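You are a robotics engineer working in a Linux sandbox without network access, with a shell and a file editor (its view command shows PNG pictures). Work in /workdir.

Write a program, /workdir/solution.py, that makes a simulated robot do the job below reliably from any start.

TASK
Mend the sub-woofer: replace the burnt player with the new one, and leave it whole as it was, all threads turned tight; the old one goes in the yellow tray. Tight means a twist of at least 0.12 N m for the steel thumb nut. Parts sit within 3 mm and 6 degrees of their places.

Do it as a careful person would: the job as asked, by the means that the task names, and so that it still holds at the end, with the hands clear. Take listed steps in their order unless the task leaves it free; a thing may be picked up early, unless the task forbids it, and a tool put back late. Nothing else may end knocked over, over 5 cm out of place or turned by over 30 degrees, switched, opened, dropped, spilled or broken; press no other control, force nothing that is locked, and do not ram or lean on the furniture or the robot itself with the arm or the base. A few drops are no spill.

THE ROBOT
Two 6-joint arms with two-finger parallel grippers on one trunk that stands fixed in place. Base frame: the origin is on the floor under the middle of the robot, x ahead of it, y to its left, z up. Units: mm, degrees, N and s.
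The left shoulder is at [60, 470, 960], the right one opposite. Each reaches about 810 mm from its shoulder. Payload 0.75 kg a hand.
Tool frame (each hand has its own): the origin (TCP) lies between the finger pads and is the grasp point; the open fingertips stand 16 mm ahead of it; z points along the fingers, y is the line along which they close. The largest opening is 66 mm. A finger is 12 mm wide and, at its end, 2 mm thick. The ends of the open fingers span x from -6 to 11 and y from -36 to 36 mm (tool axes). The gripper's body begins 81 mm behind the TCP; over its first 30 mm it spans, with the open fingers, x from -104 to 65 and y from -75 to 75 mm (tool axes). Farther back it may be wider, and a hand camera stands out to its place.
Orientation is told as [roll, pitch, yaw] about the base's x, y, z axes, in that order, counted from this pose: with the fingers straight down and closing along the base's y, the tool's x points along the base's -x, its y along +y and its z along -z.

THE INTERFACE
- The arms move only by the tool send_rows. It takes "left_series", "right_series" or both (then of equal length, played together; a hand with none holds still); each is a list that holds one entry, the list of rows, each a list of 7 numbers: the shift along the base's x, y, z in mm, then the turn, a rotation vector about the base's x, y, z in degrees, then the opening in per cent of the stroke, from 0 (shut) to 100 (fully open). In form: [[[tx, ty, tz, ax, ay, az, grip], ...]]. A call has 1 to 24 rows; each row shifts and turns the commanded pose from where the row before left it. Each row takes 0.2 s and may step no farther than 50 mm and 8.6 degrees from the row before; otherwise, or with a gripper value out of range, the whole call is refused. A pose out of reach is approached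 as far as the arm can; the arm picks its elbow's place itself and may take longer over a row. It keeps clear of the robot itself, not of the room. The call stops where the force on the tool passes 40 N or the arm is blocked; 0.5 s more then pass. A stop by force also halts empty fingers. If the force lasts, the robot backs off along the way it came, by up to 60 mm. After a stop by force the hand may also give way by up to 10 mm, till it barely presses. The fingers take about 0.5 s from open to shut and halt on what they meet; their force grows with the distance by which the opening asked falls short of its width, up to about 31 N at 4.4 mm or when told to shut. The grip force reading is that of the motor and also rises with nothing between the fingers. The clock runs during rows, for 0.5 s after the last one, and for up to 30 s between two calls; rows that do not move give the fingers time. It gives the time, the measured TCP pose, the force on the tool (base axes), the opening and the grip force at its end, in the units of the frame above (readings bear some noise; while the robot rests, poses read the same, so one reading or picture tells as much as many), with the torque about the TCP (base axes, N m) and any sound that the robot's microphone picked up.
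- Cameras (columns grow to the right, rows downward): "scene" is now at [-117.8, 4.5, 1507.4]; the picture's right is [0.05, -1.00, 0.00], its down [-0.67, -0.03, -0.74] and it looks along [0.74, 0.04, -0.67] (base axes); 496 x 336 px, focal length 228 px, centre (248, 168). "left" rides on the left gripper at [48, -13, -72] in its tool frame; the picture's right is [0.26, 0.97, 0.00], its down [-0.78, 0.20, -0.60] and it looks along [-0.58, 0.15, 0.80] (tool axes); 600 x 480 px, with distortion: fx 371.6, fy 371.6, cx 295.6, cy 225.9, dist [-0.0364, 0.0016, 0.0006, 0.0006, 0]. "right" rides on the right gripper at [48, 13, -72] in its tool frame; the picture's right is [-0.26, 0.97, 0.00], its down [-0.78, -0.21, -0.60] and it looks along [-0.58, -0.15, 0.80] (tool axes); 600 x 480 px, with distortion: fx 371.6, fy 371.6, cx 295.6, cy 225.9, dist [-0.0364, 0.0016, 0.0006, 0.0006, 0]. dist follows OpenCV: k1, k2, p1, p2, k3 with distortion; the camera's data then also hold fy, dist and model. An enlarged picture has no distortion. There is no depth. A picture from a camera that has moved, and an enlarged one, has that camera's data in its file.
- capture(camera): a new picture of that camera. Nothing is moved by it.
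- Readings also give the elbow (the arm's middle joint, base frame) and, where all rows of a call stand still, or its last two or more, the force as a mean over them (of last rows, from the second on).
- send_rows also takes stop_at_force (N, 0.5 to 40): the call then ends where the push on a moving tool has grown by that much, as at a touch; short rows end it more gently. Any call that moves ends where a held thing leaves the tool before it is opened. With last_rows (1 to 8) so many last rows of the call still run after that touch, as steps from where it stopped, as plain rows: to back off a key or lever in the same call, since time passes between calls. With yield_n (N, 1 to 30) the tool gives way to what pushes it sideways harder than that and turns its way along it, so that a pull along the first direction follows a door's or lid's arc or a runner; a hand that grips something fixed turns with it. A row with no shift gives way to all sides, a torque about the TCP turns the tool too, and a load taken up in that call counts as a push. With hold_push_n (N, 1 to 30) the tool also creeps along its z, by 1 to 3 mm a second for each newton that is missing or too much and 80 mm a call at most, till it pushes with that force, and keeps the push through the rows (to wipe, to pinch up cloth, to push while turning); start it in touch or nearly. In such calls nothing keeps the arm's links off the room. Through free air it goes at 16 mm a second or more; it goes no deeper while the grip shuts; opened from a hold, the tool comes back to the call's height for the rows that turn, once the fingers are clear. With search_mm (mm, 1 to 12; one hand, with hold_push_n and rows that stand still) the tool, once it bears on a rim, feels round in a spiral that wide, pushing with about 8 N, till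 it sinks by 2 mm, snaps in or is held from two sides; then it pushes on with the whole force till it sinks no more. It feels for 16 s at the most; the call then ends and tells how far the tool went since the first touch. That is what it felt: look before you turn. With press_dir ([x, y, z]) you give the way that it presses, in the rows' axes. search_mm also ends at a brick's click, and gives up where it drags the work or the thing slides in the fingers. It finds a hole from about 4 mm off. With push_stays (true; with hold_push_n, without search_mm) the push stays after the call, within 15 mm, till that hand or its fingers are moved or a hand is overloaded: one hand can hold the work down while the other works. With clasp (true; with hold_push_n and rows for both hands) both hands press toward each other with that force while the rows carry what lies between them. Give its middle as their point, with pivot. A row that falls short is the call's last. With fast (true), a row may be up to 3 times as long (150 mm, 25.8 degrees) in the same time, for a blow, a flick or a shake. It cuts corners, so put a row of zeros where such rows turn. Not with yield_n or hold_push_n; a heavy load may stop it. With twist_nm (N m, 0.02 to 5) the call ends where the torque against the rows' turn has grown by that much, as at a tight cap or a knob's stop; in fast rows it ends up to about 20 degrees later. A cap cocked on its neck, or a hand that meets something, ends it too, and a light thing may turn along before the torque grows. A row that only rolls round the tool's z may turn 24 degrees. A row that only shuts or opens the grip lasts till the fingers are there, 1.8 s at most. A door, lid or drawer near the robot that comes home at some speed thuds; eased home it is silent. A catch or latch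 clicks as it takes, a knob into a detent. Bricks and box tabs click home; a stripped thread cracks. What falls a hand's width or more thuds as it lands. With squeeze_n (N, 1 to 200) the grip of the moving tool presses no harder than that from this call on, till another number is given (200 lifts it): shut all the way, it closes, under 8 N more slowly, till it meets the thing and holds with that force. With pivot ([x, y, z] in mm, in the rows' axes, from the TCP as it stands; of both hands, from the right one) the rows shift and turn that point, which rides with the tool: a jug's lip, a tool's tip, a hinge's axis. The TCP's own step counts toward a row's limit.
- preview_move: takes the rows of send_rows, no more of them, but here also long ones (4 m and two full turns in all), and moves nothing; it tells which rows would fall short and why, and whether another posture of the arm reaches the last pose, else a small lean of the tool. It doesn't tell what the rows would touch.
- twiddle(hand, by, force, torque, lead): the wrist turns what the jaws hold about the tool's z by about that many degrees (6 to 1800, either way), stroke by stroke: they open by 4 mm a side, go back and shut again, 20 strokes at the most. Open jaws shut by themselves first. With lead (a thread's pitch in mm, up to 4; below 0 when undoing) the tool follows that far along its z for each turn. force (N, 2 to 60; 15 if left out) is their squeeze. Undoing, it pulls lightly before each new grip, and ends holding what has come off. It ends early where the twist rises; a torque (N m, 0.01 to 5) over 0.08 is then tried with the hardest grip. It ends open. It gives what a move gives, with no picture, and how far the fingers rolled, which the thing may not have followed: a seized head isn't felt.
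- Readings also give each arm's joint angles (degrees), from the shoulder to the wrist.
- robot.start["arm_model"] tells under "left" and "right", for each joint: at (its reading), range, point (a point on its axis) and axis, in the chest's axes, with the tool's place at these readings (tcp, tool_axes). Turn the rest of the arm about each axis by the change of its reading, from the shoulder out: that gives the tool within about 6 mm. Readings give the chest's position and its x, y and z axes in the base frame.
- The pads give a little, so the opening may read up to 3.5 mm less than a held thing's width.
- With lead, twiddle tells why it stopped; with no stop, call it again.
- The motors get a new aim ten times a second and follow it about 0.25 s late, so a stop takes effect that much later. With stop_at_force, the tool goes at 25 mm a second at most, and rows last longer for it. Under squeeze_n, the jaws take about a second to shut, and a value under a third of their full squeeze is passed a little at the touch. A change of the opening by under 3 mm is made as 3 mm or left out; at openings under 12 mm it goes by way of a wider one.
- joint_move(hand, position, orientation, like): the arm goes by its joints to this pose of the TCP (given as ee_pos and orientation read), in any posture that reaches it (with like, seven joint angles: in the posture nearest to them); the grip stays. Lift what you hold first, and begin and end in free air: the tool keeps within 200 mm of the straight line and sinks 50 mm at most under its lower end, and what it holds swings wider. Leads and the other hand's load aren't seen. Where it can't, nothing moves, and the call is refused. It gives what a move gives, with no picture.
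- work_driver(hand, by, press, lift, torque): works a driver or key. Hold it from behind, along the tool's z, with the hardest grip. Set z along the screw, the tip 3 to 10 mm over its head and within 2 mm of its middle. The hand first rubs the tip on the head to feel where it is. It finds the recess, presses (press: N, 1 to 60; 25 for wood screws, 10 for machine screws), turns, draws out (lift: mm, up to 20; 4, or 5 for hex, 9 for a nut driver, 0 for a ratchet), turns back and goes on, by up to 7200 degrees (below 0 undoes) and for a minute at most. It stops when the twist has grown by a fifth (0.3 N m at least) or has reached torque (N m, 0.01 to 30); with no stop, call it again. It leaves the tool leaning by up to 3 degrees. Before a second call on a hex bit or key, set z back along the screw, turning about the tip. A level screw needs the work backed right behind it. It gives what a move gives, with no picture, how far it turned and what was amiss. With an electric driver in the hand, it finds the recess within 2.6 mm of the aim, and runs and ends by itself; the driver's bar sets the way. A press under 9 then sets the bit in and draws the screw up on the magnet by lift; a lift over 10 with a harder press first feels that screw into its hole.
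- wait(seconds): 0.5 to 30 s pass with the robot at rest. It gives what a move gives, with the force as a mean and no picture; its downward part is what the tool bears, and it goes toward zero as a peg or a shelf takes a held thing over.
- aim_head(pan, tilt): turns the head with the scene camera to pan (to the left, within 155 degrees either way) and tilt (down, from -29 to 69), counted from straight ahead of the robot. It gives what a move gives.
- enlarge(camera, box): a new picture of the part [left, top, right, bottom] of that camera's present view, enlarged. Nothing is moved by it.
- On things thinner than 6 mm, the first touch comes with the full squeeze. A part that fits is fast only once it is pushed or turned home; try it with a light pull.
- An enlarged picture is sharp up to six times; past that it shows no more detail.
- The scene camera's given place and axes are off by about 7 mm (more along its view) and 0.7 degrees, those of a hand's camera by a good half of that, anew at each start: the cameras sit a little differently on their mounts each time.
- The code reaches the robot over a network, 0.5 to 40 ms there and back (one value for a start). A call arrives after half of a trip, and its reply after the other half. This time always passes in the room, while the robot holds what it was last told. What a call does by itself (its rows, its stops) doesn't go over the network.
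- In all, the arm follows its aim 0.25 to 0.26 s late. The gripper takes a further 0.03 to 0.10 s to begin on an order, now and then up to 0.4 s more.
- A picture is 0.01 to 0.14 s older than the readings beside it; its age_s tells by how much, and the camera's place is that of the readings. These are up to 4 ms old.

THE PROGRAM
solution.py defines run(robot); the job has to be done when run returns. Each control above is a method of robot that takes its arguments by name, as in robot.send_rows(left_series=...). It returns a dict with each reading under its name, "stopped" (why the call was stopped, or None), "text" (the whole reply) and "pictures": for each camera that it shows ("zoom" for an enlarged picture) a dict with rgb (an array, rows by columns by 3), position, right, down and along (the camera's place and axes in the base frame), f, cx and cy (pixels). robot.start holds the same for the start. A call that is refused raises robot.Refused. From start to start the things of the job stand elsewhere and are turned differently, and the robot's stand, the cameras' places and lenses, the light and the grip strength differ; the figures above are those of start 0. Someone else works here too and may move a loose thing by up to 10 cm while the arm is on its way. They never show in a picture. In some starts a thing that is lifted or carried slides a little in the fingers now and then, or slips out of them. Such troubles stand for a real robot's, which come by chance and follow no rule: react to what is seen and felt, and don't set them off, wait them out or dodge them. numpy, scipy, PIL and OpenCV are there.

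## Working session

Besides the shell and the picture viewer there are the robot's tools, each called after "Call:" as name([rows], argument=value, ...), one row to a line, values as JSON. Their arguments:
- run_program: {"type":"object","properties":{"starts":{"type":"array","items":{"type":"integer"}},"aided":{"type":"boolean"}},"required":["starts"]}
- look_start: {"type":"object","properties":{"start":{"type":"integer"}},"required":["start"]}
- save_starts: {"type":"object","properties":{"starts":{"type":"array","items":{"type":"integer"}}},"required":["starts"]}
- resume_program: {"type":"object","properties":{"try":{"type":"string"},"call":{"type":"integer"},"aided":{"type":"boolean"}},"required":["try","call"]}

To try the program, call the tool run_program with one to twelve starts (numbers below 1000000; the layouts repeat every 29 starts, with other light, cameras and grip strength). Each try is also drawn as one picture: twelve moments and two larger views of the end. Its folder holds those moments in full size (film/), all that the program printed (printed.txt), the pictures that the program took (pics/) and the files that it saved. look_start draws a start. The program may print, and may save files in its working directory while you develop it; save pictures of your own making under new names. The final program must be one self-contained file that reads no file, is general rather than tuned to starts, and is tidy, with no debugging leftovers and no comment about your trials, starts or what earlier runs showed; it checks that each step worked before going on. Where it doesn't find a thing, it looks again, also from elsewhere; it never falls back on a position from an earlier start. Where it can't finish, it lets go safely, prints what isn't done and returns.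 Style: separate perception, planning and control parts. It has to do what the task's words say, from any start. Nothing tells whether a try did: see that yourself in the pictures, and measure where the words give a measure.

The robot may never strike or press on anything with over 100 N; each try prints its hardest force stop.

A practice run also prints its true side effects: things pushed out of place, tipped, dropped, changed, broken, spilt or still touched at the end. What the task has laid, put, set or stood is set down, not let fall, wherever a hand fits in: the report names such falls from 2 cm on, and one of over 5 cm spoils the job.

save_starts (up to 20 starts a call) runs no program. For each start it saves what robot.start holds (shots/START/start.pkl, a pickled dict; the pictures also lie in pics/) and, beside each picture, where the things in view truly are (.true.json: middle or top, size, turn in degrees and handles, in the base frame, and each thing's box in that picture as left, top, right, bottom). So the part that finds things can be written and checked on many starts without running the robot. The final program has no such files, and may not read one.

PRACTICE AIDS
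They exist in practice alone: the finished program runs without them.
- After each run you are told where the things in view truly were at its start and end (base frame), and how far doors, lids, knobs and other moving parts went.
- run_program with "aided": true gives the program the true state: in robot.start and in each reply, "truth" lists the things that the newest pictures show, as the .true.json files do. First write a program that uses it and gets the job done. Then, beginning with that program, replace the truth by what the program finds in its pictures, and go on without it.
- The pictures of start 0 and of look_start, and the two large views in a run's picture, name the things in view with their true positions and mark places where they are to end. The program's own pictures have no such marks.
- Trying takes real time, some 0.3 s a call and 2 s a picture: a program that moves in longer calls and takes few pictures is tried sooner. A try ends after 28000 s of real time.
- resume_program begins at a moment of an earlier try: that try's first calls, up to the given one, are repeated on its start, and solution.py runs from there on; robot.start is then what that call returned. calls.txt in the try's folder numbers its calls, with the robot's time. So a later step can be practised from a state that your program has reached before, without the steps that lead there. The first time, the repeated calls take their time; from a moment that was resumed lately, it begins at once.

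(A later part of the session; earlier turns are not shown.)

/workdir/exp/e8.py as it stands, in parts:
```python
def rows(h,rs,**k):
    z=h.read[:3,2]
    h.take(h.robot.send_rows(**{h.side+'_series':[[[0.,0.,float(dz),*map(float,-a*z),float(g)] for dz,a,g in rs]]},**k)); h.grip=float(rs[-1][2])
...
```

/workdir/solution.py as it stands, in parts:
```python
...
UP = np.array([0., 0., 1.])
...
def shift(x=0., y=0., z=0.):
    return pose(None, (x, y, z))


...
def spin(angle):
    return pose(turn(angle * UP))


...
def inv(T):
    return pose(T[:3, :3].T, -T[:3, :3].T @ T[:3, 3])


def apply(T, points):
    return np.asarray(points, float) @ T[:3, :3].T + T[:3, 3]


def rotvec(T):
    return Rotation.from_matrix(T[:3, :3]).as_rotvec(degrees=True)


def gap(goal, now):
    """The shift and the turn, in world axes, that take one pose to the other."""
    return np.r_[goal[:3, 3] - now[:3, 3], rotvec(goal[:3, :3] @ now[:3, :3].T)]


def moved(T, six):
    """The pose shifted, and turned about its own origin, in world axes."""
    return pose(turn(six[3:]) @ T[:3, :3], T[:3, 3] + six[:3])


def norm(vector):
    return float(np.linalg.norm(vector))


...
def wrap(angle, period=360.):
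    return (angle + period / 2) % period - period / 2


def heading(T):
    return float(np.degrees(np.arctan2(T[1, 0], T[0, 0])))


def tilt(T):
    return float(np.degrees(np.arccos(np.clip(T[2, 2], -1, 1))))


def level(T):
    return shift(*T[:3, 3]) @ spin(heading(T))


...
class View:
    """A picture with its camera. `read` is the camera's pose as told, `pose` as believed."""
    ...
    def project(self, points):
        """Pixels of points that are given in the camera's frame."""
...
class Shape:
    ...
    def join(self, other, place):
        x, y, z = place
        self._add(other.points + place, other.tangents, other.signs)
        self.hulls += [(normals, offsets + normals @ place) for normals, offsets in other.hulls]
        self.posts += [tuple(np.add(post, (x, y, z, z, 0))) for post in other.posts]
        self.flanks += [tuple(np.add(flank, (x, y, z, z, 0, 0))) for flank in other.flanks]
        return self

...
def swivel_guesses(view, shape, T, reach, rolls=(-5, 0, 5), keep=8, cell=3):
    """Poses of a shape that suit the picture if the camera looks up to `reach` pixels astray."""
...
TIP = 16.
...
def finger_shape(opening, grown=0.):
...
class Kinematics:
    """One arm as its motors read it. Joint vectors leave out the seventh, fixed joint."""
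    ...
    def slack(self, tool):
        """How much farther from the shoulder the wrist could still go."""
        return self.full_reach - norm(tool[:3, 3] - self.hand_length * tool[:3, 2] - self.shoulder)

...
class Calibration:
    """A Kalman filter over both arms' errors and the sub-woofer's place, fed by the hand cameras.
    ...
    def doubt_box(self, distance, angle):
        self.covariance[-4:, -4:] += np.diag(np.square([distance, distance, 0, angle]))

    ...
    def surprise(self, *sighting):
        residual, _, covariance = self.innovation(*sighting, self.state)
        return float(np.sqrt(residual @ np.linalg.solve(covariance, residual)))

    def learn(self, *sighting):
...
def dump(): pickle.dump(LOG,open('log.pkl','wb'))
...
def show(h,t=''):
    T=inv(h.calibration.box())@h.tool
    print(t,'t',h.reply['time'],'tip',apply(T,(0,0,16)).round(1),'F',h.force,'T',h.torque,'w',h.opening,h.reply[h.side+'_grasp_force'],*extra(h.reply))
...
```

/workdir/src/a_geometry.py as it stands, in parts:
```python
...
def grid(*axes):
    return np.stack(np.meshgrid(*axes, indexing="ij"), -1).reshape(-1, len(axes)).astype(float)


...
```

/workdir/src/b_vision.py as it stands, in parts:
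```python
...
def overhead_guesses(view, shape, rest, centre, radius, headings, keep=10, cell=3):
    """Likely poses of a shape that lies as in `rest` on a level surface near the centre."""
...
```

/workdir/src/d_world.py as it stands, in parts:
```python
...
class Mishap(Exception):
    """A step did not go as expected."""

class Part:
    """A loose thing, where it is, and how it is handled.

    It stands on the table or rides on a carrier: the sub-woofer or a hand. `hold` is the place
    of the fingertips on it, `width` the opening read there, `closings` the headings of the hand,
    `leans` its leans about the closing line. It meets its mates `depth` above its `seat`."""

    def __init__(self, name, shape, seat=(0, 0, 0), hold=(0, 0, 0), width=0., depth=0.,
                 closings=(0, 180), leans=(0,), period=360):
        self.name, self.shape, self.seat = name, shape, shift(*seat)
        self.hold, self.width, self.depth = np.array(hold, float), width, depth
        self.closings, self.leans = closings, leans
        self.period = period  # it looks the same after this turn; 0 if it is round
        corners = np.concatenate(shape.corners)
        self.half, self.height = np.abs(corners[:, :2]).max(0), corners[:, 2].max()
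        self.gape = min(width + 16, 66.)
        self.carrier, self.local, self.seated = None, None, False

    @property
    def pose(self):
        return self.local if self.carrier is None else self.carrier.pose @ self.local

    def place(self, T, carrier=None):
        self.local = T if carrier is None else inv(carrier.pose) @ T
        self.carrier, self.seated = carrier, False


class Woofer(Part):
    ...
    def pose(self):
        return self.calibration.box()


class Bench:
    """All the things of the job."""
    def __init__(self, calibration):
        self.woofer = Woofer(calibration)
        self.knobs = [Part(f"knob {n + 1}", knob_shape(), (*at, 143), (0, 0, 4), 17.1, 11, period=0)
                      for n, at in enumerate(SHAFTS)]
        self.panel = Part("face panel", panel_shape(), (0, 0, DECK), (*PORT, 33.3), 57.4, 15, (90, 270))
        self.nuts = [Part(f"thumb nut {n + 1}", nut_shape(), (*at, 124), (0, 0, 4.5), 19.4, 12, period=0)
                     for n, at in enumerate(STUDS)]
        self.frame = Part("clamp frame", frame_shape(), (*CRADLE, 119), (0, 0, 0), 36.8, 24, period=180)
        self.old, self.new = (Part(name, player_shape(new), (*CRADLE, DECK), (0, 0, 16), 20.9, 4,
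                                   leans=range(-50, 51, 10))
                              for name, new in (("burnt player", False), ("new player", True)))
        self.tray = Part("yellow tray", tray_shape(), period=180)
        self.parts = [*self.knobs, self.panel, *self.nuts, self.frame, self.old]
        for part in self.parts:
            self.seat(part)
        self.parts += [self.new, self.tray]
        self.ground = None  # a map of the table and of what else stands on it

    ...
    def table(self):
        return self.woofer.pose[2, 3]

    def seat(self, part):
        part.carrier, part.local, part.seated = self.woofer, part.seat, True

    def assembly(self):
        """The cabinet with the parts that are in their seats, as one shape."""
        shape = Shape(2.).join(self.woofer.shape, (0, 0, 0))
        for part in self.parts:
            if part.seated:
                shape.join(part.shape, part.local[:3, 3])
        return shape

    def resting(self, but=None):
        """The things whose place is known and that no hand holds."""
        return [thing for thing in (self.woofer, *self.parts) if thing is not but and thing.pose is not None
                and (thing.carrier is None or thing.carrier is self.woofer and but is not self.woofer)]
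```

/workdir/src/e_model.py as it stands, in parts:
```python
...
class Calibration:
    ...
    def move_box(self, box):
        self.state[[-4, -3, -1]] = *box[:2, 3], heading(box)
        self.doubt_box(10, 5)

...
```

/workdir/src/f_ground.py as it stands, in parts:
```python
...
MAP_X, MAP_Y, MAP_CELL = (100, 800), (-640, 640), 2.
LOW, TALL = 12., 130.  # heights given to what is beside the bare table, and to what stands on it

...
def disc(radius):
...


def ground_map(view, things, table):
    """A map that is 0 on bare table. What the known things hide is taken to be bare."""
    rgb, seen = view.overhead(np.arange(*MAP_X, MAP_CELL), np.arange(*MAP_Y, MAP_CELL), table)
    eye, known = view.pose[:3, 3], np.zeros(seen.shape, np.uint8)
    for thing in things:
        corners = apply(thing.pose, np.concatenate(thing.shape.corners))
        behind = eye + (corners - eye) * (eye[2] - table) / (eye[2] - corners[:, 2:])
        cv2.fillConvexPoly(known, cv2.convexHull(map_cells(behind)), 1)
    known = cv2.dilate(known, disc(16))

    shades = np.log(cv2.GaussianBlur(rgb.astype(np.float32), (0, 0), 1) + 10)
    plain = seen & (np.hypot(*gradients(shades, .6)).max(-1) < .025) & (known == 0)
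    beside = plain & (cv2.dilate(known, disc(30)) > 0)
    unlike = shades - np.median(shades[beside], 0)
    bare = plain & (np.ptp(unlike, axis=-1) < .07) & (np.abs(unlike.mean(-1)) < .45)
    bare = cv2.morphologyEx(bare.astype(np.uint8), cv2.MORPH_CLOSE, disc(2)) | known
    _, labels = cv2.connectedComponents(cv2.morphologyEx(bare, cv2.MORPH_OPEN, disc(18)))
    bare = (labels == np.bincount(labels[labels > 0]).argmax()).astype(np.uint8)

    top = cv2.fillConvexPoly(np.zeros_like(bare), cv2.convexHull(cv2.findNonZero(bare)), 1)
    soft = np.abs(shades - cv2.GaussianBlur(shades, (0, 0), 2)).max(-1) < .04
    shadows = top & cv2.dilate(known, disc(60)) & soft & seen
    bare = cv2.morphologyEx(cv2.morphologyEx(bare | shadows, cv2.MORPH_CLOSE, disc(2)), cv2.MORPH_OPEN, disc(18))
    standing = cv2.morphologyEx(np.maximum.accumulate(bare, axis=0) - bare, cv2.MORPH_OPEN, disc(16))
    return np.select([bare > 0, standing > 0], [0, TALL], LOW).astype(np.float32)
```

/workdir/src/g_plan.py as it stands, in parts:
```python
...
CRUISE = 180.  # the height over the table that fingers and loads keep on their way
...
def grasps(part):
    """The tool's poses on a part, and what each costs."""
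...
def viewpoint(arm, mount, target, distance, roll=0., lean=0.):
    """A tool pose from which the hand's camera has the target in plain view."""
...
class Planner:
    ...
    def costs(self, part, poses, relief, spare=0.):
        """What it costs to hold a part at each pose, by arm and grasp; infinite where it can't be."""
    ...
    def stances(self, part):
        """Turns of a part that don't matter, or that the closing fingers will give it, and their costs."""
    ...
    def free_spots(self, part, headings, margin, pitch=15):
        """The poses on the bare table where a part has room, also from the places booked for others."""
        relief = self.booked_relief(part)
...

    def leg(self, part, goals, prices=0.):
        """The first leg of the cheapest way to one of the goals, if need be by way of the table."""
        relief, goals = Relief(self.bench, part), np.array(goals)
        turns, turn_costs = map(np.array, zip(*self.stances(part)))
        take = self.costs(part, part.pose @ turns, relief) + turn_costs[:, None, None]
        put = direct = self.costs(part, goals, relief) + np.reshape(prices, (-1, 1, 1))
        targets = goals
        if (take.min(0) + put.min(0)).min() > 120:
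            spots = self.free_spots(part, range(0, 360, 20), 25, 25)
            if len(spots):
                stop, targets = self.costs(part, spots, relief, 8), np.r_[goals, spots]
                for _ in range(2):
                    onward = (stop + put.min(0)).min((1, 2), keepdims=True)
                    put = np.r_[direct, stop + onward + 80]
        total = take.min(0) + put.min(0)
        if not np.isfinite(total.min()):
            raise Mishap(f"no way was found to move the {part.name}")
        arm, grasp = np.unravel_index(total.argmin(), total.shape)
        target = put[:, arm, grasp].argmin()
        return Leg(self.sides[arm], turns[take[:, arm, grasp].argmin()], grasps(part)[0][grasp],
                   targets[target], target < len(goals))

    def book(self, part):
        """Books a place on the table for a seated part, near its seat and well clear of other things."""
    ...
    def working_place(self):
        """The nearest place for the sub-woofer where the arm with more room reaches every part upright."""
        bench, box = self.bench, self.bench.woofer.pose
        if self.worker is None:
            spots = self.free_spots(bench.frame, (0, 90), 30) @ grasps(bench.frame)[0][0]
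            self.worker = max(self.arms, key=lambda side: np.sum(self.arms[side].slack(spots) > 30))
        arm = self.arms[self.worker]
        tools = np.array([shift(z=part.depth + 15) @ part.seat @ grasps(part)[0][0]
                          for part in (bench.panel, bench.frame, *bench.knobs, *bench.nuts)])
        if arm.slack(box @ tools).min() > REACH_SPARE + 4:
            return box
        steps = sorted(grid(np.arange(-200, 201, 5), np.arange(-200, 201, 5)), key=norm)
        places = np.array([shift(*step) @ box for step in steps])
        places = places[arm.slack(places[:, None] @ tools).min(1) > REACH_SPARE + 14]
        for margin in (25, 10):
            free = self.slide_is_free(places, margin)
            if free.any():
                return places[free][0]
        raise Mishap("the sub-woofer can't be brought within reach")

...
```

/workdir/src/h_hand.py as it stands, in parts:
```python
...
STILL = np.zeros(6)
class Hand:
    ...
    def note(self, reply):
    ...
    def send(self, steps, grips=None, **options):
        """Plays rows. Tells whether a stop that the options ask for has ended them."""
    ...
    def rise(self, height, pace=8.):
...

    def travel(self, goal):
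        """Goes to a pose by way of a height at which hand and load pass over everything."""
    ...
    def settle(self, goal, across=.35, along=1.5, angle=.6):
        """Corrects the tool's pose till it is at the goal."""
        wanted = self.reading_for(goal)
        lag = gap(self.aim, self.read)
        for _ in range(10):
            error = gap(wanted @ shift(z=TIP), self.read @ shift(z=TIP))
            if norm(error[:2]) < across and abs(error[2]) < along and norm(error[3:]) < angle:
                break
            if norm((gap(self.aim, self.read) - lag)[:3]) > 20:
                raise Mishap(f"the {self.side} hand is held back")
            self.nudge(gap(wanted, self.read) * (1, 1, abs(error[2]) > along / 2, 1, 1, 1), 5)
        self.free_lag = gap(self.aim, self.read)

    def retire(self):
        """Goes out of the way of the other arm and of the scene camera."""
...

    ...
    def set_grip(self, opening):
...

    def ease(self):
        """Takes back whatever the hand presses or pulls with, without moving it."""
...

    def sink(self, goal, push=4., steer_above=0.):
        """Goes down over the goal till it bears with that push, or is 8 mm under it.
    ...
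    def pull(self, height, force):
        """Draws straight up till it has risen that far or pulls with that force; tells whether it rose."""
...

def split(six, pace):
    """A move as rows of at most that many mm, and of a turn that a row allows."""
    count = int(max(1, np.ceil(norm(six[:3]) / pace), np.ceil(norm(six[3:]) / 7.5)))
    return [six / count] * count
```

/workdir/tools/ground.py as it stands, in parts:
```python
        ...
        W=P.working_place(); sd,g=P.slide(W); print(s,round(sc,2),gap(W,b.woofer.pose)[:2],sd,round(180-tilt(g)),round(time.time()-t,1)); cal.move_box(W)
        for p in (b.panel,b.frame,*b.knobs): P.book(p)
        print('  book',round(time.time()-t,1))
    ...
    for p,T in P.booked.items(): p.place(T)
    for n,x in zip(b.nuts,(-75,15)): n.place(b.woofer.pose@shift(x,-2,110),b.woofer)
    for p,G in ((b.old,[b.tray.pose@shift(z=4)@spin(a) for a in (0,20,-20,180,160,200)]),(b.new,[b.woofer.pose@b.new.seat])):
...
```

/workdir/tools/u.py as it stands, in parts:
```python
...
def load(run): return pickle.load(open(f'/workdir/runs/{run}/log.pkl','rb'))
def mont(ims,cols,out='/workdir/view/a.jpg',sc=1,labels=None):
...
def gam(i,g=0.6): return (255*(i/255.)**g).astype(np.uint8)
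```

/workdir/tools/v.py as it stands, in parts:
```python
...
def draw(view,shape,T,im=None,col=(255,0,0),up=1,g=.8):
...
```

View /workdir/view/a.jpg

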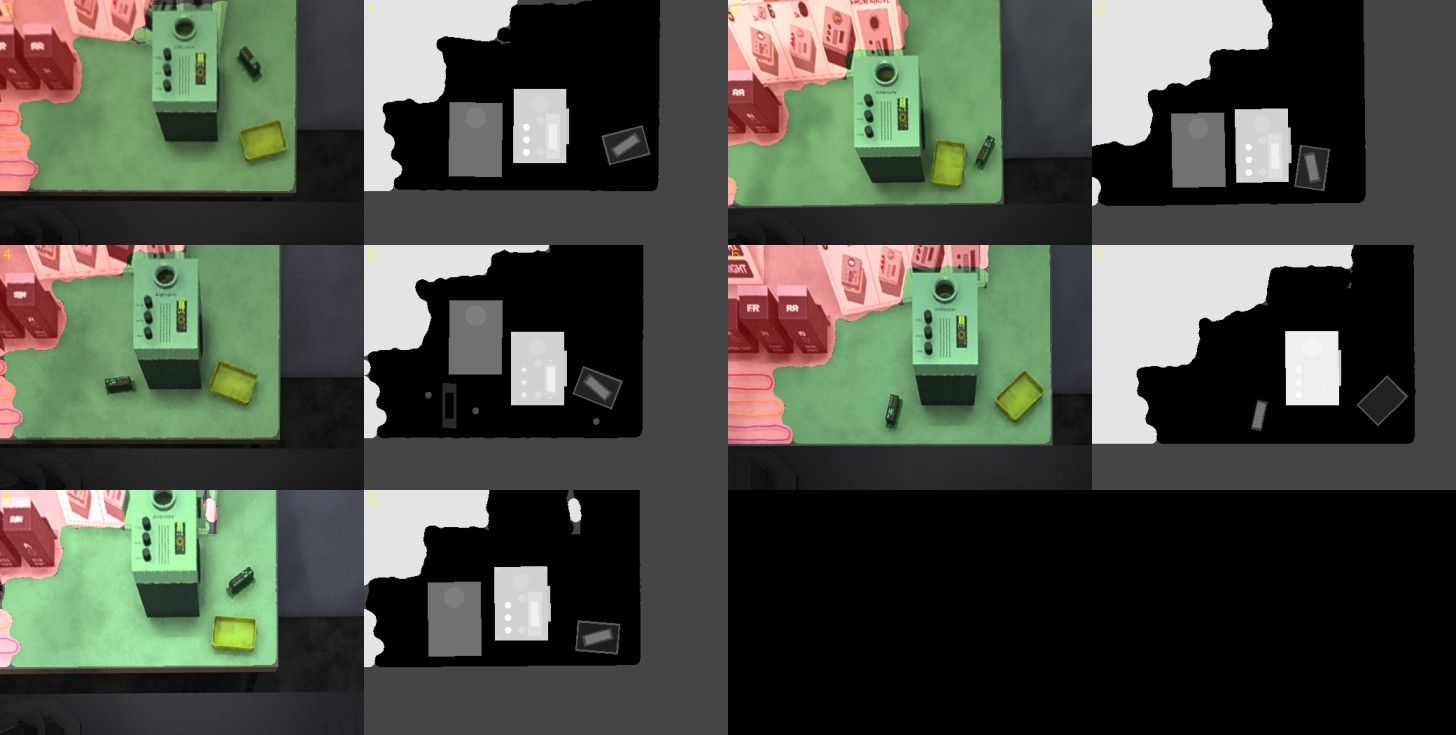

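```bash
cd /workdir && python3 - <<'E'
s=open('/workdir/src/f_ground.py').read()
s=s.replace('''    bare = plain & (np.ptp(unlike, axis=-1) < .07) & (np.abs(unlike.mean(-1)) < .45)
    bare = cv2.morphologyEx(bare.astype(np.uint8), cv2.MORPH_CLOSE, disc(2)) | known
    _, labels = cv2.connectedComponents(cv2.morphologyEx(bare, cv2.MORPH_OPEN, disc(18)))
''','''    alike = seen & (np.ptp(unlike, axis=-1) < .07) & (np.abs(unlike.mean(-1)) < .45)
    _, labels = cv2.connectedComponents(cleaned(plain & alike | known, 2, 18))
''')
a=s.index("    bare = cv2.morphologyEx(cv2.morphologyEx(bare | shadows"); b=s.index("    return np.select")
s=s[:a]+'''    bare = cleaned(bare | shadows, 2, 18)
    flat = bare | cleaned(alike, 8, 40)
    standing = cleaned(np.maximum.accumulate(flat, axis=0) - flat, 0, 16)
'''+s[b:]
s=s.replace('''def ground_map''','''def cleaned(mask, gaps, specks):
    """The mask with gaps filled and specks removed, each up to that radius."""
    filled = cv2.morphologyEx(mask.astype(np.uint8), cv2.MORPH_CLOSE, disc(gaps))
    return cv2.morphologyEx(filled, cv2.MORPH_OPEN, disc(specks))


def ground_map''').replace("12., 130.","12., 120.")
open('/workdir/src/f_ground.py','w').write(s)
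s=open('/workdir/src/g_plan.py').read()
s=s.replace('''        turns, turn_costs = map(np.array, zip(*self.stances(part)))
        take = self.costs(part, part.pose @ turns, relief) + turn_costs[:, None, None]
''','''        turns, turn_costs = map(np.array, zip(*self.stances(part)))
        take = self.costs(part, part.pose @ turns, relief) + turn_costs[:, None, None]
        if held_by:
            take[:] = np.inf
            grasp = np.argmin([norm(rotvec(part.local @ hold)) for hold in grasps(part)[0]])
            take[0, self.sides.index(held_by), grasp] = 0
''').replace("def leg(self, part, goals, prices=0.):","def leg(self, part, goals, prices=0., held_by=None):").replace("REACH_SPARE + 14]","REACH_SPARE + 12]")
open('/workdir/src/g_plan.py','w').write(s)
s=open('/workdir/src/d_world.py').read()
s=s.replace("(*CRADLE, 119), (0, 0, 0)","(*CRADLE, 119), (0, 0, .6)")
open('/workdir/src/d_world.py','w').write(s)
s=open('/workdir/tools/ground.py').read()
s=s.replace("(b.panel,b.frame,*b.knobs)","(b.panel,*b.knobs)").replace("    for n,x in zip(b.nuts","    b.frame.place(b.panel.pose@shift(-36,0,32)@spin(30))\n    for n,x in zip(b.nuts")
open('/workdir/tools/ground.py','w').write(s)
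s=open('/workdir/src/h_hand.py').read()
s=s.replace('''            if norm(error[:2]) < across and''','''            if error[2] < 0 and self.force[2] > 9:
                error[2] = 0
            if norm(error[:2]) < across and''')
open('/workdir/src/h_hand.py','w').write(s)
E
python3 tools/ground.py | grep -v "   "
cat > src/i_eyes.py <<'E'
# ======================================================================================
# Looking: taking pictures from the right places, and keeping the beliefs up to date
# ======================================================================================

TABLE_GUESS = 740.
FOUND = .42  # the least score at which a thing counts as seen


class Eyes:
    def __init__(self, robot, bench, hands, calibration):
        self.robot, self.bench, self.hands, self.calibration = robot, bench, hands, calibration
        self.scene_fix = np.eye(4)  # brings the scene camera into line with the hands

    # ---- pictures

    def zoomed(self, camera, view, points):
        """An enlarged picture of these points (camera frame), if they are in the camera's view."""
        pixels, size = view.project(points), (view.width, view.height)
        low, high = np.clip(pixels.min(0), 0, size), np.clip(pixels.max(0), 0, size)
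        if (high - low).min() < 20:
            return view
        return View(self.robot.enlarge(camera=camera, box=[int(value) for value in (*low, *high)])["pictures"]["zoom"])

    def scene(self, centre, reach):
        view = View(self.robot.capture(camera="scene")["pictures"]["scene"])
        corners = centre + grid((-1, 1), (-1, 1), (0, 1)) * np.r_[np.broadcast_to(reach, 2), 40]
        view = self.zoomed("scene", view, apply(inv(self.scene_fix @ view.read), corners))
        view.pose = self.scene_fix @ view.read
        return view

    def through(self, hand, of_load=False):
        view, mount = View(self.robot.capture(camera=hand.side)["pictures"][hand.side]), self.calibration.mount(hand.side)
        hand.read = view.read @ inv(hand.told_mount)
        if of_load and not hand.load.period:
            view = self.zoomed(hand.side, view, apply(inv(mount), grid((-14, 18), (-14, 14), (0, 24))))
        view.pose = hand.pose @ mount
        view.screens.append((finger_shape(hand.opening, .7), inv(mount)))
        if hand.load and not of_load:
            view.screens.append((hand.load.shape, inv(mount) @ hand.load.local))
        return view

    def look_at(self, hand, target, distance, roll=0., lean=0.):
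        tool = viewpoint(hand.arm, hand.told_mount, target, distance, roll, lean)
        while apply(tool, TIP * UP)[2] < self.bench.table + CRUISE + 10:
            distance += 10
            tool = viewpoint(hand.arm, hand.told_mount, target, distance, roll, lean)
        hand.travel(tool)
        return self.through(hand)

    def views_around(self, centre):
        """Views for a search, nearest first, each with the middle and the radius of what it covers."""
        for hand in self.hands.values():
            hand.retire()
        centre = np.r_[centre[:2], self.bench.table]
        tiles = sorted(grid((330, 560), np.arange(-460, 461, 230), [centre[2]]), key=lambda tile: norm(tile - centre))
        for tile in [centre] + tiles:
            yield self.scene(tile, 170), tile, 135
        for tile in [centre] + tiles[:6]:
            for hand in sorted(self.hands.values(), key=lambda hand: norm(tile - hand.arm.shoulder)):
                if 330 < norm(tile - hand.arm.shoulder) < 800 and not hand.load:
                    view = self.look_at(hand, tile, 340)
                    hand.retire()
                    yield view, tile, 150

    # ---- the sub-woofer

    def spot_woofer(self, view, centre, radius, rise):
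        shape = self.bench.assembly()
        score, T = best_standing(view, shape, overhead_guesses(view, shape, np.eye(4), centre, radius, range(0, 360, 4)), rise)
        return level(T) if score > FOUND - .07 else None

    def survey(self):
        """Finds the things of the job, gauges both arms against the sub-woofer and maps the table."""
        for hand in self.hands.values():
            hand.retire()
        for pan in (0, 35, -35):
            self.robot.aim_head(pan=pan, tilt=52)
            middle = apply(spin(pan), (460, 0, TABLE_GUESS))
            wide = self.scene(middle, (280, 600))
            box = self.spot_woofer(wide, middle, 400, 3)
            if box is not None:
                box = self.spot_woofer(self.scene(apply(box, DECK * UP), 150), box[:3, 3], 40, 5)
            if box is not None:
                break
        else:
            raise Mishap("the sub-woofer was not found")
        self.calibration.state[-4:] = *box[:3, 3], heading(box)
        for hand in sorted(self.hands.values(), key=lambda hand: norm(box[:3, 3] - hand.arm.shoulder)):
            self.gauge(hand)
        self.scene_fix = self.calibration.box() @ inv(box) @ self.scene_fix
        wide.pose = self.scene_fix @ wide.read
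        middle[2] = self.bench.table
        for part in (self.bench.tray, self.bench.new):
            self.seek(part, part.pose[:3, 3] if self.spot(wide, part, middle, 400) else middle)
        self.bench.ground = ground_map(wide, self.bench.resting(), self.bench.table)

    def gauge(self, hand):
        """Learns where the camera sits from the fingers, then the arm's errors from several views."""
        self.look_at(hand, apply(self.calibration.box(), 142 * UP), 280)
        told = seen = inv(hand.told_mount)
        for opening, widths in ((66, (15, 12, 8, 6, 4, 3, 2, 1, 1, 1)), (36, (3, 2, 1, 1))):
            hand.set_grip(opening)
            view = self.through(hand)
            view.screens.clear()
            seen = refine(view, finger_shape(hand.opening), told, np.eye(4), (4, 4, 4, .5, .5, .5), seen, widths).T
        self.calibration.mounts[hand.side] = inv(seen)
        hand.set_grip(66)
        for distance, roll, lean in ((280, 0, 0), (230, 55, 5), (230, -55, 5), (190, 0, 25), (170, 0, 0)):
            self.sight(hand, self.look_at(hand, apply(self.calibration.box(), 142 * UP), distance, roll, lean), 0)
        hand.retire()

    def sight(self, hand, view=None, doubt=1.5):
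        """Measures the sub-woofer from a hand's camera. It may have slid by `doubt` mm, or been moved."""
        view, shape, calibration = view or self.through(hand), self.bench.assembly(), self.calibration
        frame = inv(calibration.mount(hand.side))

        def best_fit(reach):
            expected = inv(view.pose) @ calibration.box()
            starts = [expected] + (swivel_guesses(view, shape, expected, reach) if reach else [])
            return max((refine(view, shape, expected, frame, (20, 20, 20, 6, 6, 6) if not doubt else (8, 8, 3, 1, 1, 4), start)
                        for start in starts), key=lambda fit: fit.merit)

        fit = best_fit(0)
        if fit.merit < .7 or not doubt:
            fit = best_fit(70)
        if fit.merit < .5:
            box = self.spot_woofer(view, calibration.box()[:3, 3], 140, 2)
            if box is not None:
                calibration.move_box(box)
                fit = best_fit(20)
        if fit.merit < .5:
            raise Lost(self.bench.woofer)
        sighting = hand.side, hand.read, hand.joints, fit, frame
        calibration.doubt_box(doubt, doubt / 2)
        if calibration.surprise(*sighting) > 6:
            calibration.doubt_box(15, 6)
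        calibration.learn(*sighting)
        view.pose = hand.pose @ calibration.mount(hand.side)
        return view

    # ---- loose parts

    def accept(self, view, part, guesses):
        """Takes the best of the guesses for the part's place, if the picture bears it out."""
        others = [other.pose[:3, 3] for other in self.bench.resting(part) if other.width == part.width]
        guesses = [guess for guess in guesses if all(norm(guess[:3, 3] - other) > 14 for other in others)]
        score, T = best_standing(view, part.shape, guesses)
        if score < FOUND:
            return False
        T = level(T)
        if part.pose is not None and part.period < 360:
            change = heading(T) - heading(part.pose)
            T = T @ spin((wrap(change, part.period) if part.period else 0) - change)
        part.place(T, self.bench.woofer if T[2, 3] > self.bench.table + DECK - 10 else None)
        return True

    def spot(self, view, part, centre, radius):
        """Looks for a part that stands within the radius of the centre, and at its level."""
        headings = np.arange(0, part.period, 5) if part.period else [0]
        return self.accept(view, part, overhead_guesses(view, part.shape, np.eye(4), centre, radius, headings))

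    def confirm(self, hand, part):
        """Measures a thing from close by, where it is believed to be."""
        view = self.through(hand)
        if self.bench.woofer in (part, part.carrier):
            self.sight(hand, view)
        if part is self.bench.woofer or part.seated:
            return
        headings = heading(part.pose) + (np.arange(-8, 9, 4) if part.period else np.zeros(1))
        guesses = overhead_guesses(view, part.shape, np.eye(4), part.pose[:3, 3], 10, headings, 3)
        if not self.accept(view, part, guesses + [part.pose]):
            raise Lost(part)

    def locate(self, hand, part):
        """Looks for a part from well above the place where it was last seen."""
        place = part.pose[:3, 3]
        if not self.spot(self.look_at(hand, place + part.height * UP, 220), part, place, 120):
            raise Lost(part)

    def seek(self, part, near):
        """Searches the whole table for a thing."""
        for view, centre, radius in self.views_around(near):
            if part is self.bench.woofer:
                box = self.spot_woofer(view, centre, radius + 100, 2)
                if box is not None:
                    return self.calibration.move_box(box)
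            elif any(self.spot(view, part, centre + height * UP, radius) for height in self.levels(part)):
                return
        raise Mishap(f"the {part.name} was not found")

    def levels(self, part):
        """The heights over the table at which a part may have come to stand."""
        if part in (self.bench.tray, self.bench.panel) or self.bench.ground is None:
            return [0]
        return [0, DECK + 32] if self.bench.panel.seated else [0, DECK, 32]

    def check_load(self, hand):
        """Measures how the held part sits between the fingers."""
        part, view = hand.load, self.through(hand, of_load=True)
        camera = inv(self.calibration.mount(hand.side))
        pads = shift(1.5, 0, TIP - 4)
        spread = (3, .3, 2, 1, 5, 1.5) if part.period else (2, .3, 1, .5, 3, 1)
        prior = camera @ part.local
        fit = refine(view, part.shape, prior, camera @ pads, spread)
        if fit.merit > .35:
            part.local = inv(camera) @ fit.T


E
cat > src/j_skills.py <<'E'
# ======================================================================================
# Control: handling the parts
# ======================================================================================

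STROKE_TURN = 44.  # what the fingers can turn a nut by without touching the player
THREAD_PITCH, THREAD_TURNS = .8, 6


class Skills:
    def __init__(self, bench, hands, eyes, planner):
        self.bench, self.hands, self.eyes, self.planner = bench, hands, eyes, planner

    def call_hand(self, side):
        for hand in self.hands.values():
            if hand.side != side:
                hand.retire()
        return self.hands[side]

    # ---- picking and placing

    def grasp(self, hand, part, hold):
        """Shuts the fingers on a part, with the tool at `hold` in the part's frame."""
        over = max(part.height - part.hold[2], 8)
        hand.grip = 100 * part.gape / Hand.STROKE
        hand.travel(shift(z=over + 18) @ part.pose @ hold)
        self.eyes.confirm(hand, part)
        hand.settle(shift(z=over + 3) @ part.pose @ hold, 1, 2, 1)
        hand.settle(part.pose @ hold, .5, .7)
        hand.set_grip(0)
        if not -2 < hand.opening - part.width < 4:
            hand.set_grip(part.gape)
            raise Lost(part)

    def lift(self, hand, part, hold, force):
        """Draws the grasped part off its place."""
        held = inv(hold)
        slid = apply(inv(hand.pose) @ part.pose, part.hold) - apply(held, part.hold)
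        if not hand.pull(part.depth + 4 if part.seated else 8, force):
            hand.ease()
            hand.set_grip(part.gape)
            raise Mishap(f"the {part.name} does not come off")
        if hand.opening < part.width - 4:
            hand.set_grip(part.gape)
            raise Lost(part)
        part.place(hand.pose @ shift(slid[0], 0, slid[2]) @ held, hand)
        hand.load = part
        hand.rise(12)
        self.eyes.check_load(hand)

    def offer(self, hand, base, target, depth):
        """Lowers the load onto a target that rides on `base`; gives how high over it the load stopped."""
        part = hand.load
        relative = inv(base.pose) @ target if base else None
        hand.travel(shift(z=depth + 22) @ target @ inv(part.local))
        self.eyes.check_load(hand)
        if base:
            if part is not self.bench.panel:
                self.eyes.confirm(hand, base)
            target = base.pose @ relative
        goal = target @ inv(part.local)
        hand.settle(shift(z=depth + 5) @ goal, .3 if depth else 1.2)
        return hand.sink(goal, steer_above=depth - 2)

    def release(self, hand, carrier=None):
        part = hand.load
        hand.ease()
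        part.place(level(part.pose), carrier)
        hand.load = None
        hand.set_grip(part.gape)
        hand.pull(max(part.height - part.hold[2], 8) + 3, 12)
        hand.rise(15)

    def bring(self, part, goals, prices=0., loosen=None):
        """Gets a part into a hand that can put it at one of the goals(); gives the hand and that goal."""
        for _ in range(4):
            holder = next((hand for hand in self.hands.values() if hand.load is part), None)
            leg = self.planner.leg(part, goals(), prices, holder and holder.side)
            hand = self.call_hand(leg.side)
            if not holder:
                if part.carrier is None:
                    self.eyes.locate(hand, part)
                    leg = self.planner.leg(part, goals(), prices)
                    hand = self.call_hand(leg.side)
                if part.seated and loosen:
                    loosen(hand, part, leg.grasp)
                else:
                    self.grasp(hand, part, leg.stance @ leg.grasp)
                    part.local = part.local @ leg.stance
                    self.lift(hand, part, leg.grasp, 32 if part.seated else 15)
                leg = self.planner.leg(part, goals(), prices, hand.side)
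            if leg.last:
                return hand, leg.target
            self.set_down(hand, None, leg.target)
        raise Mishap(f"the {part.name} could not be passed on")

    def set_down(self, hand, base, target):
        part = hand.load
        if abs(self.offer(hand, base, target, 0)) > 6:
            raise Mishap(f"the place for the {part.name} is not free")
        self.release(hand, base if base is self.bench.woofer else None)
        self.eyes.confirm(hand, part)

    # ---- the sub-woofer as a whole

    def slide(self, goal):
        """Slides the closed sub-woofer over the table by the ring of its port."""
        woofer = self.bench.woofer
        side, hold = self.planner.slide(goal)
        hand = self.call_hand(side)
        self.grasp(hand, woofer, hold)
        hold = inv(woofer.pose) @ hand.pose
        try:
            for _ in range(50):
                error = gap(goal @ hold, hand.pose)
                if norm(error[:2]) < 3:
                    break
                if norm(hand.force[:2]) > 28:
                    raise Mishap("the sub-woofer does not slide")
                ahead = error[:2] * min(1, 10 / norm(error[:2]))
                hand.send(split(np.r_[ahead, np.clip(.3 * (hand.force[2] - 3) + error[2], -2, 1), .3 * error[3:]], 5))
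        finally:
            self.eyes.calibration.move_box(hand.pose @ inv(hold))
        hand.ease()
        hand.set_grip(woofer.gape)
        hand.pull(12, 12)
        hand.rise(20)
        self.eyes.sight(hand)

    # ---- threads

    def centre_on(self, hand, nut, hold):
        hand.set_grip(27)
        self.eyes.sight(hand)
        hand.settle(nut.pose @ hold, .4, .8)

    def unscrew(self, hand, nut, hold):
        """Turns a nut till it comes off its stud, and lifts it."""
        end, turned = spin(STROKE_TURN / 2) @ hold, 360 * (nut.local[2, 3] - nut.seat[2, 3]) / THREAD_PITCH
        self.grasp(hand, nut, end)
        while True:
            count = 12 if turned < 360 * (THREAD_TURNS - 1) else 3
            hand.strokes(STROKE_TURN, count)
            turned += count * STROKE_TURN
            nut.local = shift(z=THREAD_PITCH * min(turned / 360, THREAD_TURNS)) @ nut.seat
            if turned > 360 * THREAD_TURNS:
                if hand.pull(3, 9):
                    break
                hand.ease()
            if turned > 360 * (THREAD_TURNS + 5):
                raise Mishap(f"the {nut.name} does not come off")
            self.centre_on(hand, nut, end)
        nut.local = shift(z=3.5) @ nut.local @ spin(STROKE_TURN / 2)
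        self.lift(hand, nut, hold, 14)


E
cat > src/k_job.py <<'E'
# ======================================================================================
# The job
# ======================================================================================

class Job:
    def __init__(self, robot):
        arms = {side: Kinematics(robot.start, side) for side in ("left", "right")}
        calibration = Calibration(arms, shift(z=TABLE_GUESS))
        self.bench = Bench(calibration)
        self.hands = {side: Hand(robot, side, calibration) for side in arms}
        self.eyes = Eyes(robot, self.bench, self.hands, calibration)
        self.planner = Planner(self.bench, arms)
        self.skills = Skills(self.bench, self.hands, self.eyes, self.planner)
        self.home = None

    def steps(self):
        bench = self.bench
        return [("find the things", self.survey, ()),
                ("bring the sub-woofer within reach", self.make_room, ()),
                *[(f"pull off {knob.name}", self.park, (knob,)) for knob in bench.knobs],
                ("lift off the face panel", self.park, (bench.panel,)),
                *[(f"undo {nut.name}", self.remove_nut, (nut,)) for nut in bench.nuts],
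                ("lift off the clamp frame", self.remove_frame, ()),
                ("put the burnt player in the tray", self.discard, ()),
                ("put in the new player", self.insert, (bench.new,)),
                ("put back the clamp frame", self.insert, (bench.frame,))]

    def survey(self):
        self.eyes.survey()
        self.home = self.bench.woofer.pose

    def make_room(self):
        bench, planner = self.bench, self.planner
        planner.booked.clear()
        try:
            place = planner.working_place()
        except Mishap:
            spots = planner.free_spots(bench.new, range(0, 360, 30), 25, 25)
            prices = np.array([-norm(gap(spot, bench.woofer.pose)[:2]) / 3 for spot in spots])
            self.lay(bench.new, None, spots, prices - prices.min())
            place = planner.working_place()
        if norm(gap(place, bench.woofer.pose)) > 1:
            self.skills.slide(place)
        for part in (bench.panel, *bench.knobs):
            planner.book(part)

    def lay(self, part, base, places, prices=0., loosen=None):
        hand, target = self.skills.bring(part, lambda: base.pose @ np.array(places) if base else places, prices, loosen)
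        self.skills.set_down(hand, base, target)

    def park(self, part):
        self.lay(part, None, [self.planner.book(part)])

    def remove_nut(self, nut):
        place = shift(-32 + .75 * (nut.seat[0, 3] - CRADLE[0]), -2, DECK)
        self.lay(nut, self.bench.woofer, [place @ spin(angle) for angle in (-90, 90)], loosen=self.skills.unscrew)

    def remove_frame(self):
        self.lay(self.bench.frame, self.bench.panel, [shift(-36, 0, 32) @ spin(angle) for angle in (-30, 30, 150, 210)])

    def discard(self):
        angles = grid((0, 180), (0, -15, 15, -30, 30))
        self.lay(self.bench.old, self.bench.tray, [shift(z=4) @ spin(angle) for angle in angles.sum(1)], np.abs(angles[:, 1]))

    def insert(self, part):
        woofer = self.bench.woofer
        hand, target = self.skills.bring(part, lambda: [woofer.pose @ part.seat])
        if self.skills.offer(hand, woofer, target, part.depth) > 2:
            raise Mishap(f"the {part.name} does not go in")
        self.skills.release(hand, woofer)
        self.eyes.confirm(hand, part)
        self.bench.seat(part)


E
python3 - <<'E'
s=open('/workdir/src/d_world.py').read()
s=s.replace('''class Part:''','''class Lost(Mishap):
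    """A thing is not where it was believed to be."""

    def __init__(self, part):
        super().__init__(f"the {part.name} is not where it was expected")
        self.part = part


class Part:''')
open('/workdir/src/d_world.py','w').write(s)
s=open('/workdir/src/h_hand.py').read()
s=s.replace('''

def split(''','''
    def strokes(self, angle, count):
        """Turns what is between the fingers, anticlockwise from above, taking a new grip each time."""
        half = np.r_[0, 0, 0, -self.read[:3, 2] * angle / 2]
        self.send([STILL, -half, -half, STILL, half, half] * count, [41, 41, 41, 0, 0, 0] * count)


def split(''')
open('/workdir/src/h_hand.py','w').write(s)
E
cat > exp/common.py <<'E'
# ---------------------------------------------------------------- development harness
import pickle, functools, traceback
np.set_printoptions(precision=1, suppress=True, linewidth=200)
LOG=[]; CTX=[]; STATE=None; STOP=99; CALLS0=0
def extra(r): return [l for l in r['text'].split('\n') if not l.startswith(('left_','right_','time','chest','head'))]
class Proxy:
    def __init__(s,r,n=0): s.r=r; s.n=n; s.t=0; s.start=r.start; s.Refused=r.Refused; s.truth=None; s.rows=open('rows.txt','w')
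    def __getattr__(s,k):
        def f(**a):
            r=getattr(s.r,k)(**a); s.n+=1; s.t=r.get('time',s.t)
            if r.get('pictures'): s.pic=list(r['pictures'].values())[0]; s.truth=r.get('truth')
            s.last=r
            if k=='send_rows' and (extra(r) or r['stopped']): say('  !',r['stopped'],*extra(r))
            return r
        return f
    def __reduce__(s): return (get_proxy,())
def get_proxy(): return PX
def say(*a): print('%4d %4.0f'%(PX.n,PX.t),*a)
def tru(*names):
    for t in PX.truth or []:
        if 'centre' in t and any(n in t['name'] for n in names): say('    true',t['name'],t['centre'],t.get('yaw'),t.get('tilt'),t.get('foot_top_z'))
def hook(cls,name):
    def deco(g):
        f=getattr(cls,name); setattr(cls,name,functools.wraps(f)(lambda *a,**k:g(f,*a,**k)))
    return deco
def tipbox(h): return apply(inv(h.calibration.box())@h.pose,(0,0,16))
def keep(view,tag):
    p=dict(PX.pic); p['rgb']=cv2.imencode('.png',view.rgb)[1]
    view.log=dict(tag=CTX[-1]+':'+tag,n=PX.n,pic=p,pose=view.pose,screens=list(view.screens),truth=PX.truth,fits=[]); LOG.append(view.log); return view
@hook(Eyes,'through')
def _(f,s,h,of_load=False):
    v=keep(f(s,h,of_load),'load' if of_load else h.side); v.log.update(tool=h.pose,mount=s.calibration.mount(h.side),box=s.calibration.box(),opening=h.opening); return v
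@hook(Eyes,'scene')
def _(f,s,*a): return keep(f(s,*a),'scene')
_refine=refine; BEST=[]
def refine(view,shape,*a,**k):
    f=_refine(view,shape,*a,**k); BEST.append((f.merit,f,view,shape)); return f
def best():
    m,f,v,sh=max(BEST,key=lambda b:b[0]); v.log['fits'].append((sh,f.T)); return 'm%.2f n%d'%(m,f.count)
@hook(Eyes,'sight')
def _(f,s,h,*a):
    BEST.clear(); b=s.calibration.box()
    try: return f(s,h,*a)
    finally: say('  sight',best(),gap(s.calibration.box(),b)[[0,1,2,5]])
_bs=best_standing; SC=[0]
def best_standing(view,shape,*a,**k):
    r=_bs(view,shape,*a,**k); SC[0]=r[0]
    if r[1] is not None: view.log['fits'].append((shape,inv(view.pose)@r[1]))
    return r
@hook(Eyes,'accept')
def _(f,s,v,p,*a,**k):
    b=p.pose; r=f(s,v,p,*a,**k); say('  see',p.name,'%.2f'%SC[0],r and (p.pose[:3,3] if b is None else gap(p.pose,b)[[0,1,2,5]])); return r
@hook(Eyes,'check_load')
def _(f,s,h):
    BEST.clear(); p=h.load; b=p.local@shift(*p.hold); r=f(s,h); say('  load',best(),gap(p.local@shift(*p.hold),b),'w',h.opening); return r
@hook(Hand,'send')
def _(f,h,steps,*a,**k):
    try: return f(h,steps,*a,**k)
    finally: print(PX.n,PX.t,h.side[0],len(steps),np.sum(steps,0),'tip',tipbox(h),'F',h.force,'Tz %.2f'%h.torque[2],'w',h.opening,'lag',gap(h.aim,h.read)-h.free_lag,*extra(PX.last),file=PX.rows,flush=True); h.fmin=min(getattr(h,'fmin',0),h.force[2])
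@hook(Hand,'sink')
def _(f,h,g,*a,**k): r=f(h,g,*a,**k); say('  sink left %.1f'%r,'xy',gap(g,h.pose)[:2],'F',h.force); return r
@hook(Hand,'pull')
def _(f,h,*a): h.fmin=0; r=f(h,*a); say('  pull',a,r,'Fmin',h.fmin,'w',h.opening) if h.grip==0 or h.fmin<-7 else None; return r
@hook(Hand,'settle')
def _(f,h,g,*a):
    n=PX.n; f(h,g,*a)
    if PX.n-n>5: say('  settle',PX.n-n,gap(g,h.pose),'slack %.0f'%h.arm.slack(h.read))
@hook(Planner,'leg')
def _(f,s,p,*a):
    g=f(s,p,*a)
    if len(p.leans)>1: say('  leg',g.side,'stance',rotvec(g.stance),'lean',round(180-tilt(g.grasp)),g.target[:2,3],round(heading(g.target)),g.last)
    return g
class Pk(pickle.Pickler):
    def persistent_id(s,o):
        if isinstance(o,Proxy): return 'PX'
        if isinstance(o,type) and globals().get(o.__name__) is o and o.__module__==Proxy.__module__: return o.__name__
class Un(pickle.Unpickler):
    def persistent_load(s,i): return globals()[i]
def save(o,name):
    with open(name,'wb') as f: Pk(f).dump(o)
def after(job): pass
def run(robot):
    global PX
    import io, zlib
    PX=Proxy(robot); first=0
    if STATE:
        job,first,PX.n=Un(io.BytesIO(zlib.decompress(STATE))).load()
        for h in job.hands.values():
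            if h.side+'_ee_pos' in robot.start: h.note(robot.start)
        fresh=Bench(job.eyes.calibration)
        for a,b in zip([job.bench.woofer]+job.bench.parts,[fresh.woofer]+fresh.parts):
            a.__dict__={**b.__dict__,**{k:v for k,v in a.__dict__.items() if k in('carrier','local','seated')}}
    else: job=Job(PX)
    try:
        for k,(name,f,a) in enumerate(job.steps()):
            if k<first: continue
            if k>=STOP: break
            CTX.append(str(k)); say('STEP',k,name)
            job.attempt(f,*a) if hasattr(job,'attempt') else f(*a)
            save((job,k+1,PX.n),'state%d.pkl'%(k+1))
        CTX.append('x'); say('END'); after(job)
    except Exception: print(''.join(traceback.format_exc().splitlines(True)[-7:]))
    finally: save(LOG,'log.pkl')
E
cat > mk.sh <<'E'
#!/bin/bash
# mk.sh exp_file|- [run step]: dev build, resuming before that step.  mk.sh final: plain build
cd /workdir
if [ "$1" = final ]; then cat src/*.py | sed -e :a -e '/^\n*$/{$d;N;ba' -e '}' > solution.py; else
cat src/*.py exp/common.py > solution.py; [ "$1" != - ] && cat $1 >> solution.py
if [ -n "$2" ]; then python3 -c "import zlib;print('STATE=',zlib.compress(open('runs/$2/state$3.pkl','rb').read()))" >> solution.py; grep -E "STEP $3 |END" runs/$2/printed.txt | head -1; fi; fi
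python3 -m py_compile solution.py
E
cat >> tools/v.py <<'E'
class Un(pickle.Unpickler):
    def persistent_load(s,i): return globals()[i]
def loadn(run):
    L=Un(open(f'/workdir/runs/{run}/log.pkl','rb')).load()
    for l in L: l['pic']['rgb']=cv2.imdecode(l['pic']['rgb'],1)
    return L
def nview(l):
    v=View(l['pic']); v.pose=l['pose']; v.screens=l['screens']; return v
def shown(l):
    v=nview(l); im=gam(v.rgb,.8).copy()
    for (sh,T),c in zip(l['fits'][::-1],((255,0,0),(0,0,255),(255,0,255))): draw(v,sh,T,im,c)
    return im
E
cat > tools/show.py <<'E'
exec(open('/workdir/tools/v.py').read())
# show.py run call call ... : pictures at (or last before) these calls with their fits
L=loadn(sys.argv[1]); S=[[l for l in L if l['n']<=int(n)][-1] for n in sys.argv[2:]]
mont([shown(l) for l in S],min(len(S),3 if len(S)!=4 else 2),sc=.75 if len(S)>2 else 1,labels=['%d %s'%(l['n'],l['tag']) for l in S])
E
echo "STOP=6" > exp/s.py; ./mk.sh exp/s.py
```

```text
0 0.57 [-65.  35.] left 20 0.3
  book 1.3
7 0.65 [0. 0.] left 0 0.1
  book 1.1
11 0.6 [-40.  10.] left 10 0.4
  book 1.6
  book 1.3
14 0.58 [-60.  50.] left 20 0.2
  book 1.1
```

Call:
run_program(starts=[0], aided=true)

```text
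start 0: the program ran to its end; ended at 338 s after 268 calls; force stops 0; side effects: sub cabinet was pushed out of place; picture: runs/019_start0/film.png
truly, at the start (base frame, mm): new player middle [597.0, -63.0, 756.0], turned 128.0 degrees; sub-woofer face panel middle [495.0, 100.0, 870.0], turned -90.0 degrees; black control knob middle [419.0, 138.0, 890.0], turned -90.0 degrees; black control knob middle [455.0, 138.0, 890.0], turned -90.0 degrees; black control knob middle [491.0, 138.0, 890.0], turned -90.0 degrees; burnt player middle [465.0, 62.0, 866.0], turned -90.0 degrees; yellow tray top [383.0, -103.0, 744.0], turned 105.0 degrees; small sub-woofer middle [495.0, 100.0, 817.0], turned -90.0 degrees; yellow tray middle [383.0, -103.0, 751.0], turned 105.0 degrees
truly, at the end (base frame, mm): new player middle [597.0, -63.0, 756.0], turned 128.0 degrees; clamp frame middle [412.0, 113.0, 861.0], turned -88.0 degrees; steel thumb nut middle [359.0, 110.0, 871.0], turned -87.0 degrees; sub-woofer face panel middle [391.0, 369.0, 760.0], turned 1.0 degrees; black control knob middle [575.0, 325.0, 747.0], turned -89.0 degrees; burnt player middle [411.0, 113.0, 866.0], turned -88.0 degrees; yellow tray top [383.0, -103.0, 744.0], turned 105.0 degrees; rear right speaker middle [575.0, 475.0, 792.0], turned -90.0 degrees; front right speaker middle [575.0, 570.0, 792.0], turned -90.0 degrees; yellow audio lead middle [383.0, 652.0, 742.0]; red audio lead middle [455.0, 665.0, 743.0]; small sub-woofer middle [440.0, 152.0, 817.0], turned -87.0 degrees; test player middle [575.0, 683.0, 777.0], turned -90.0 degrees; yellow jack plug middle [365.0, 763.0, 746.0], turned -178.0 degrees; purple jack plug middle [330.0, 764.0, 746.0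], turned -180.0 degrees; sub-woofer leaflet middle [759.0, 217.0, 873.0], turned -98.0 degrees
f: [110.0, -230.0]
 240  305   ! None left joints allow a turn about the tool's z of: [110.0, -230.0]
 241  306   ! None left joints allow a turn about the tool's z of: [110.0, -230.0] heard: pop
 242  307   ! None left joints allow a turn about the tool's z of: [110.0, -230.0]
 243  308   ! None left joints allow a turn about the tool's z of: [110.0, -230.0]
 244  308   ! None left joints allow a turn about the tool's z of: [110.0, -230.0]
 245  309   ! None left joints allow a turn about the tool's z of: [110.0, -230.0]
 245  309   pull (19, 32) True Fmin -16.9 w 57.3
 246  311   ! None left joints allow a turn about the tool's z of: [110.0, -230.0]
 247  311   load m0.50 n229 [-1.4  1.   0.8 -1.2 -0.6 -0.3] w 57.3
 248  316   ! None left joints allow a turn about the tool's z of: [170.0, -170.0]
 249  319   ! None left joints allow a turn about the tool's z of: [170.0, -170.0]
 250  319   load m0.57 n230 [ 0.1 -0.1 -0.  -0.2 -0.1 -0.1] w 57.3
 251  322   ! None left joints allow a turn about the tool's z of: [170.0, -170.0]
 252  323   ! None left joints allow a turn about the tool's z of: [170.0, -170.0]
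 253  324   ! None left joints allow a turn about the tool's z of: [170.0, -170.0]
 254  326   ! None left joints allow a turn about the tool's z of: [170.0, -170.0]
 255  327   ! None left joints allow a turn about the tool's z of: [170.0, -170.0]
 256  328   ! None left joints allow a turn about the tool's z of: [170.0, -170.0]
 257  329   ! None left joints allow a turn about the tool's z of: [170.0, -170.0]
 258  330   ! None left joints allow a turn about the tool's z of: [170.0, -170.0]
 259  330   ! None left joints allow a turn about the tool's z of: [170.0, -170.0]
 260  331   ! None left joints allow a turn about the tool's z of: [170.0, -170.0]
 260  331   sink left -0.5 xy [ 1.5 -0.5] F [-7.6  0.   8.7]
 261  332   ! None left joints allow a turn about the tool's z of: [170.0, -170.0]
 262  333   ! None left joints allow a turn about the tool's z of: [170.0, -170.0]
 263  334   ! None left joints allow a turn about the tool's z of: [170.0, -170.0]
 264  335   ! None left joints allow a turn about the tool's z of: [170.0, -170.0]
 265  335   ! None left joints allow a turn about the tool's z of: [170.0, -170.0]
 266  336   ! None left joints allow a turn about the tool's z of: [170.0, -170.0]
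 267  338   ! None left joints allow a turn about the tool's z of: [170.0, -170.0]
 268  338   see face panel 0.62 [-0.7 -0.1  0.2 -0. ]
 268  338 END
```

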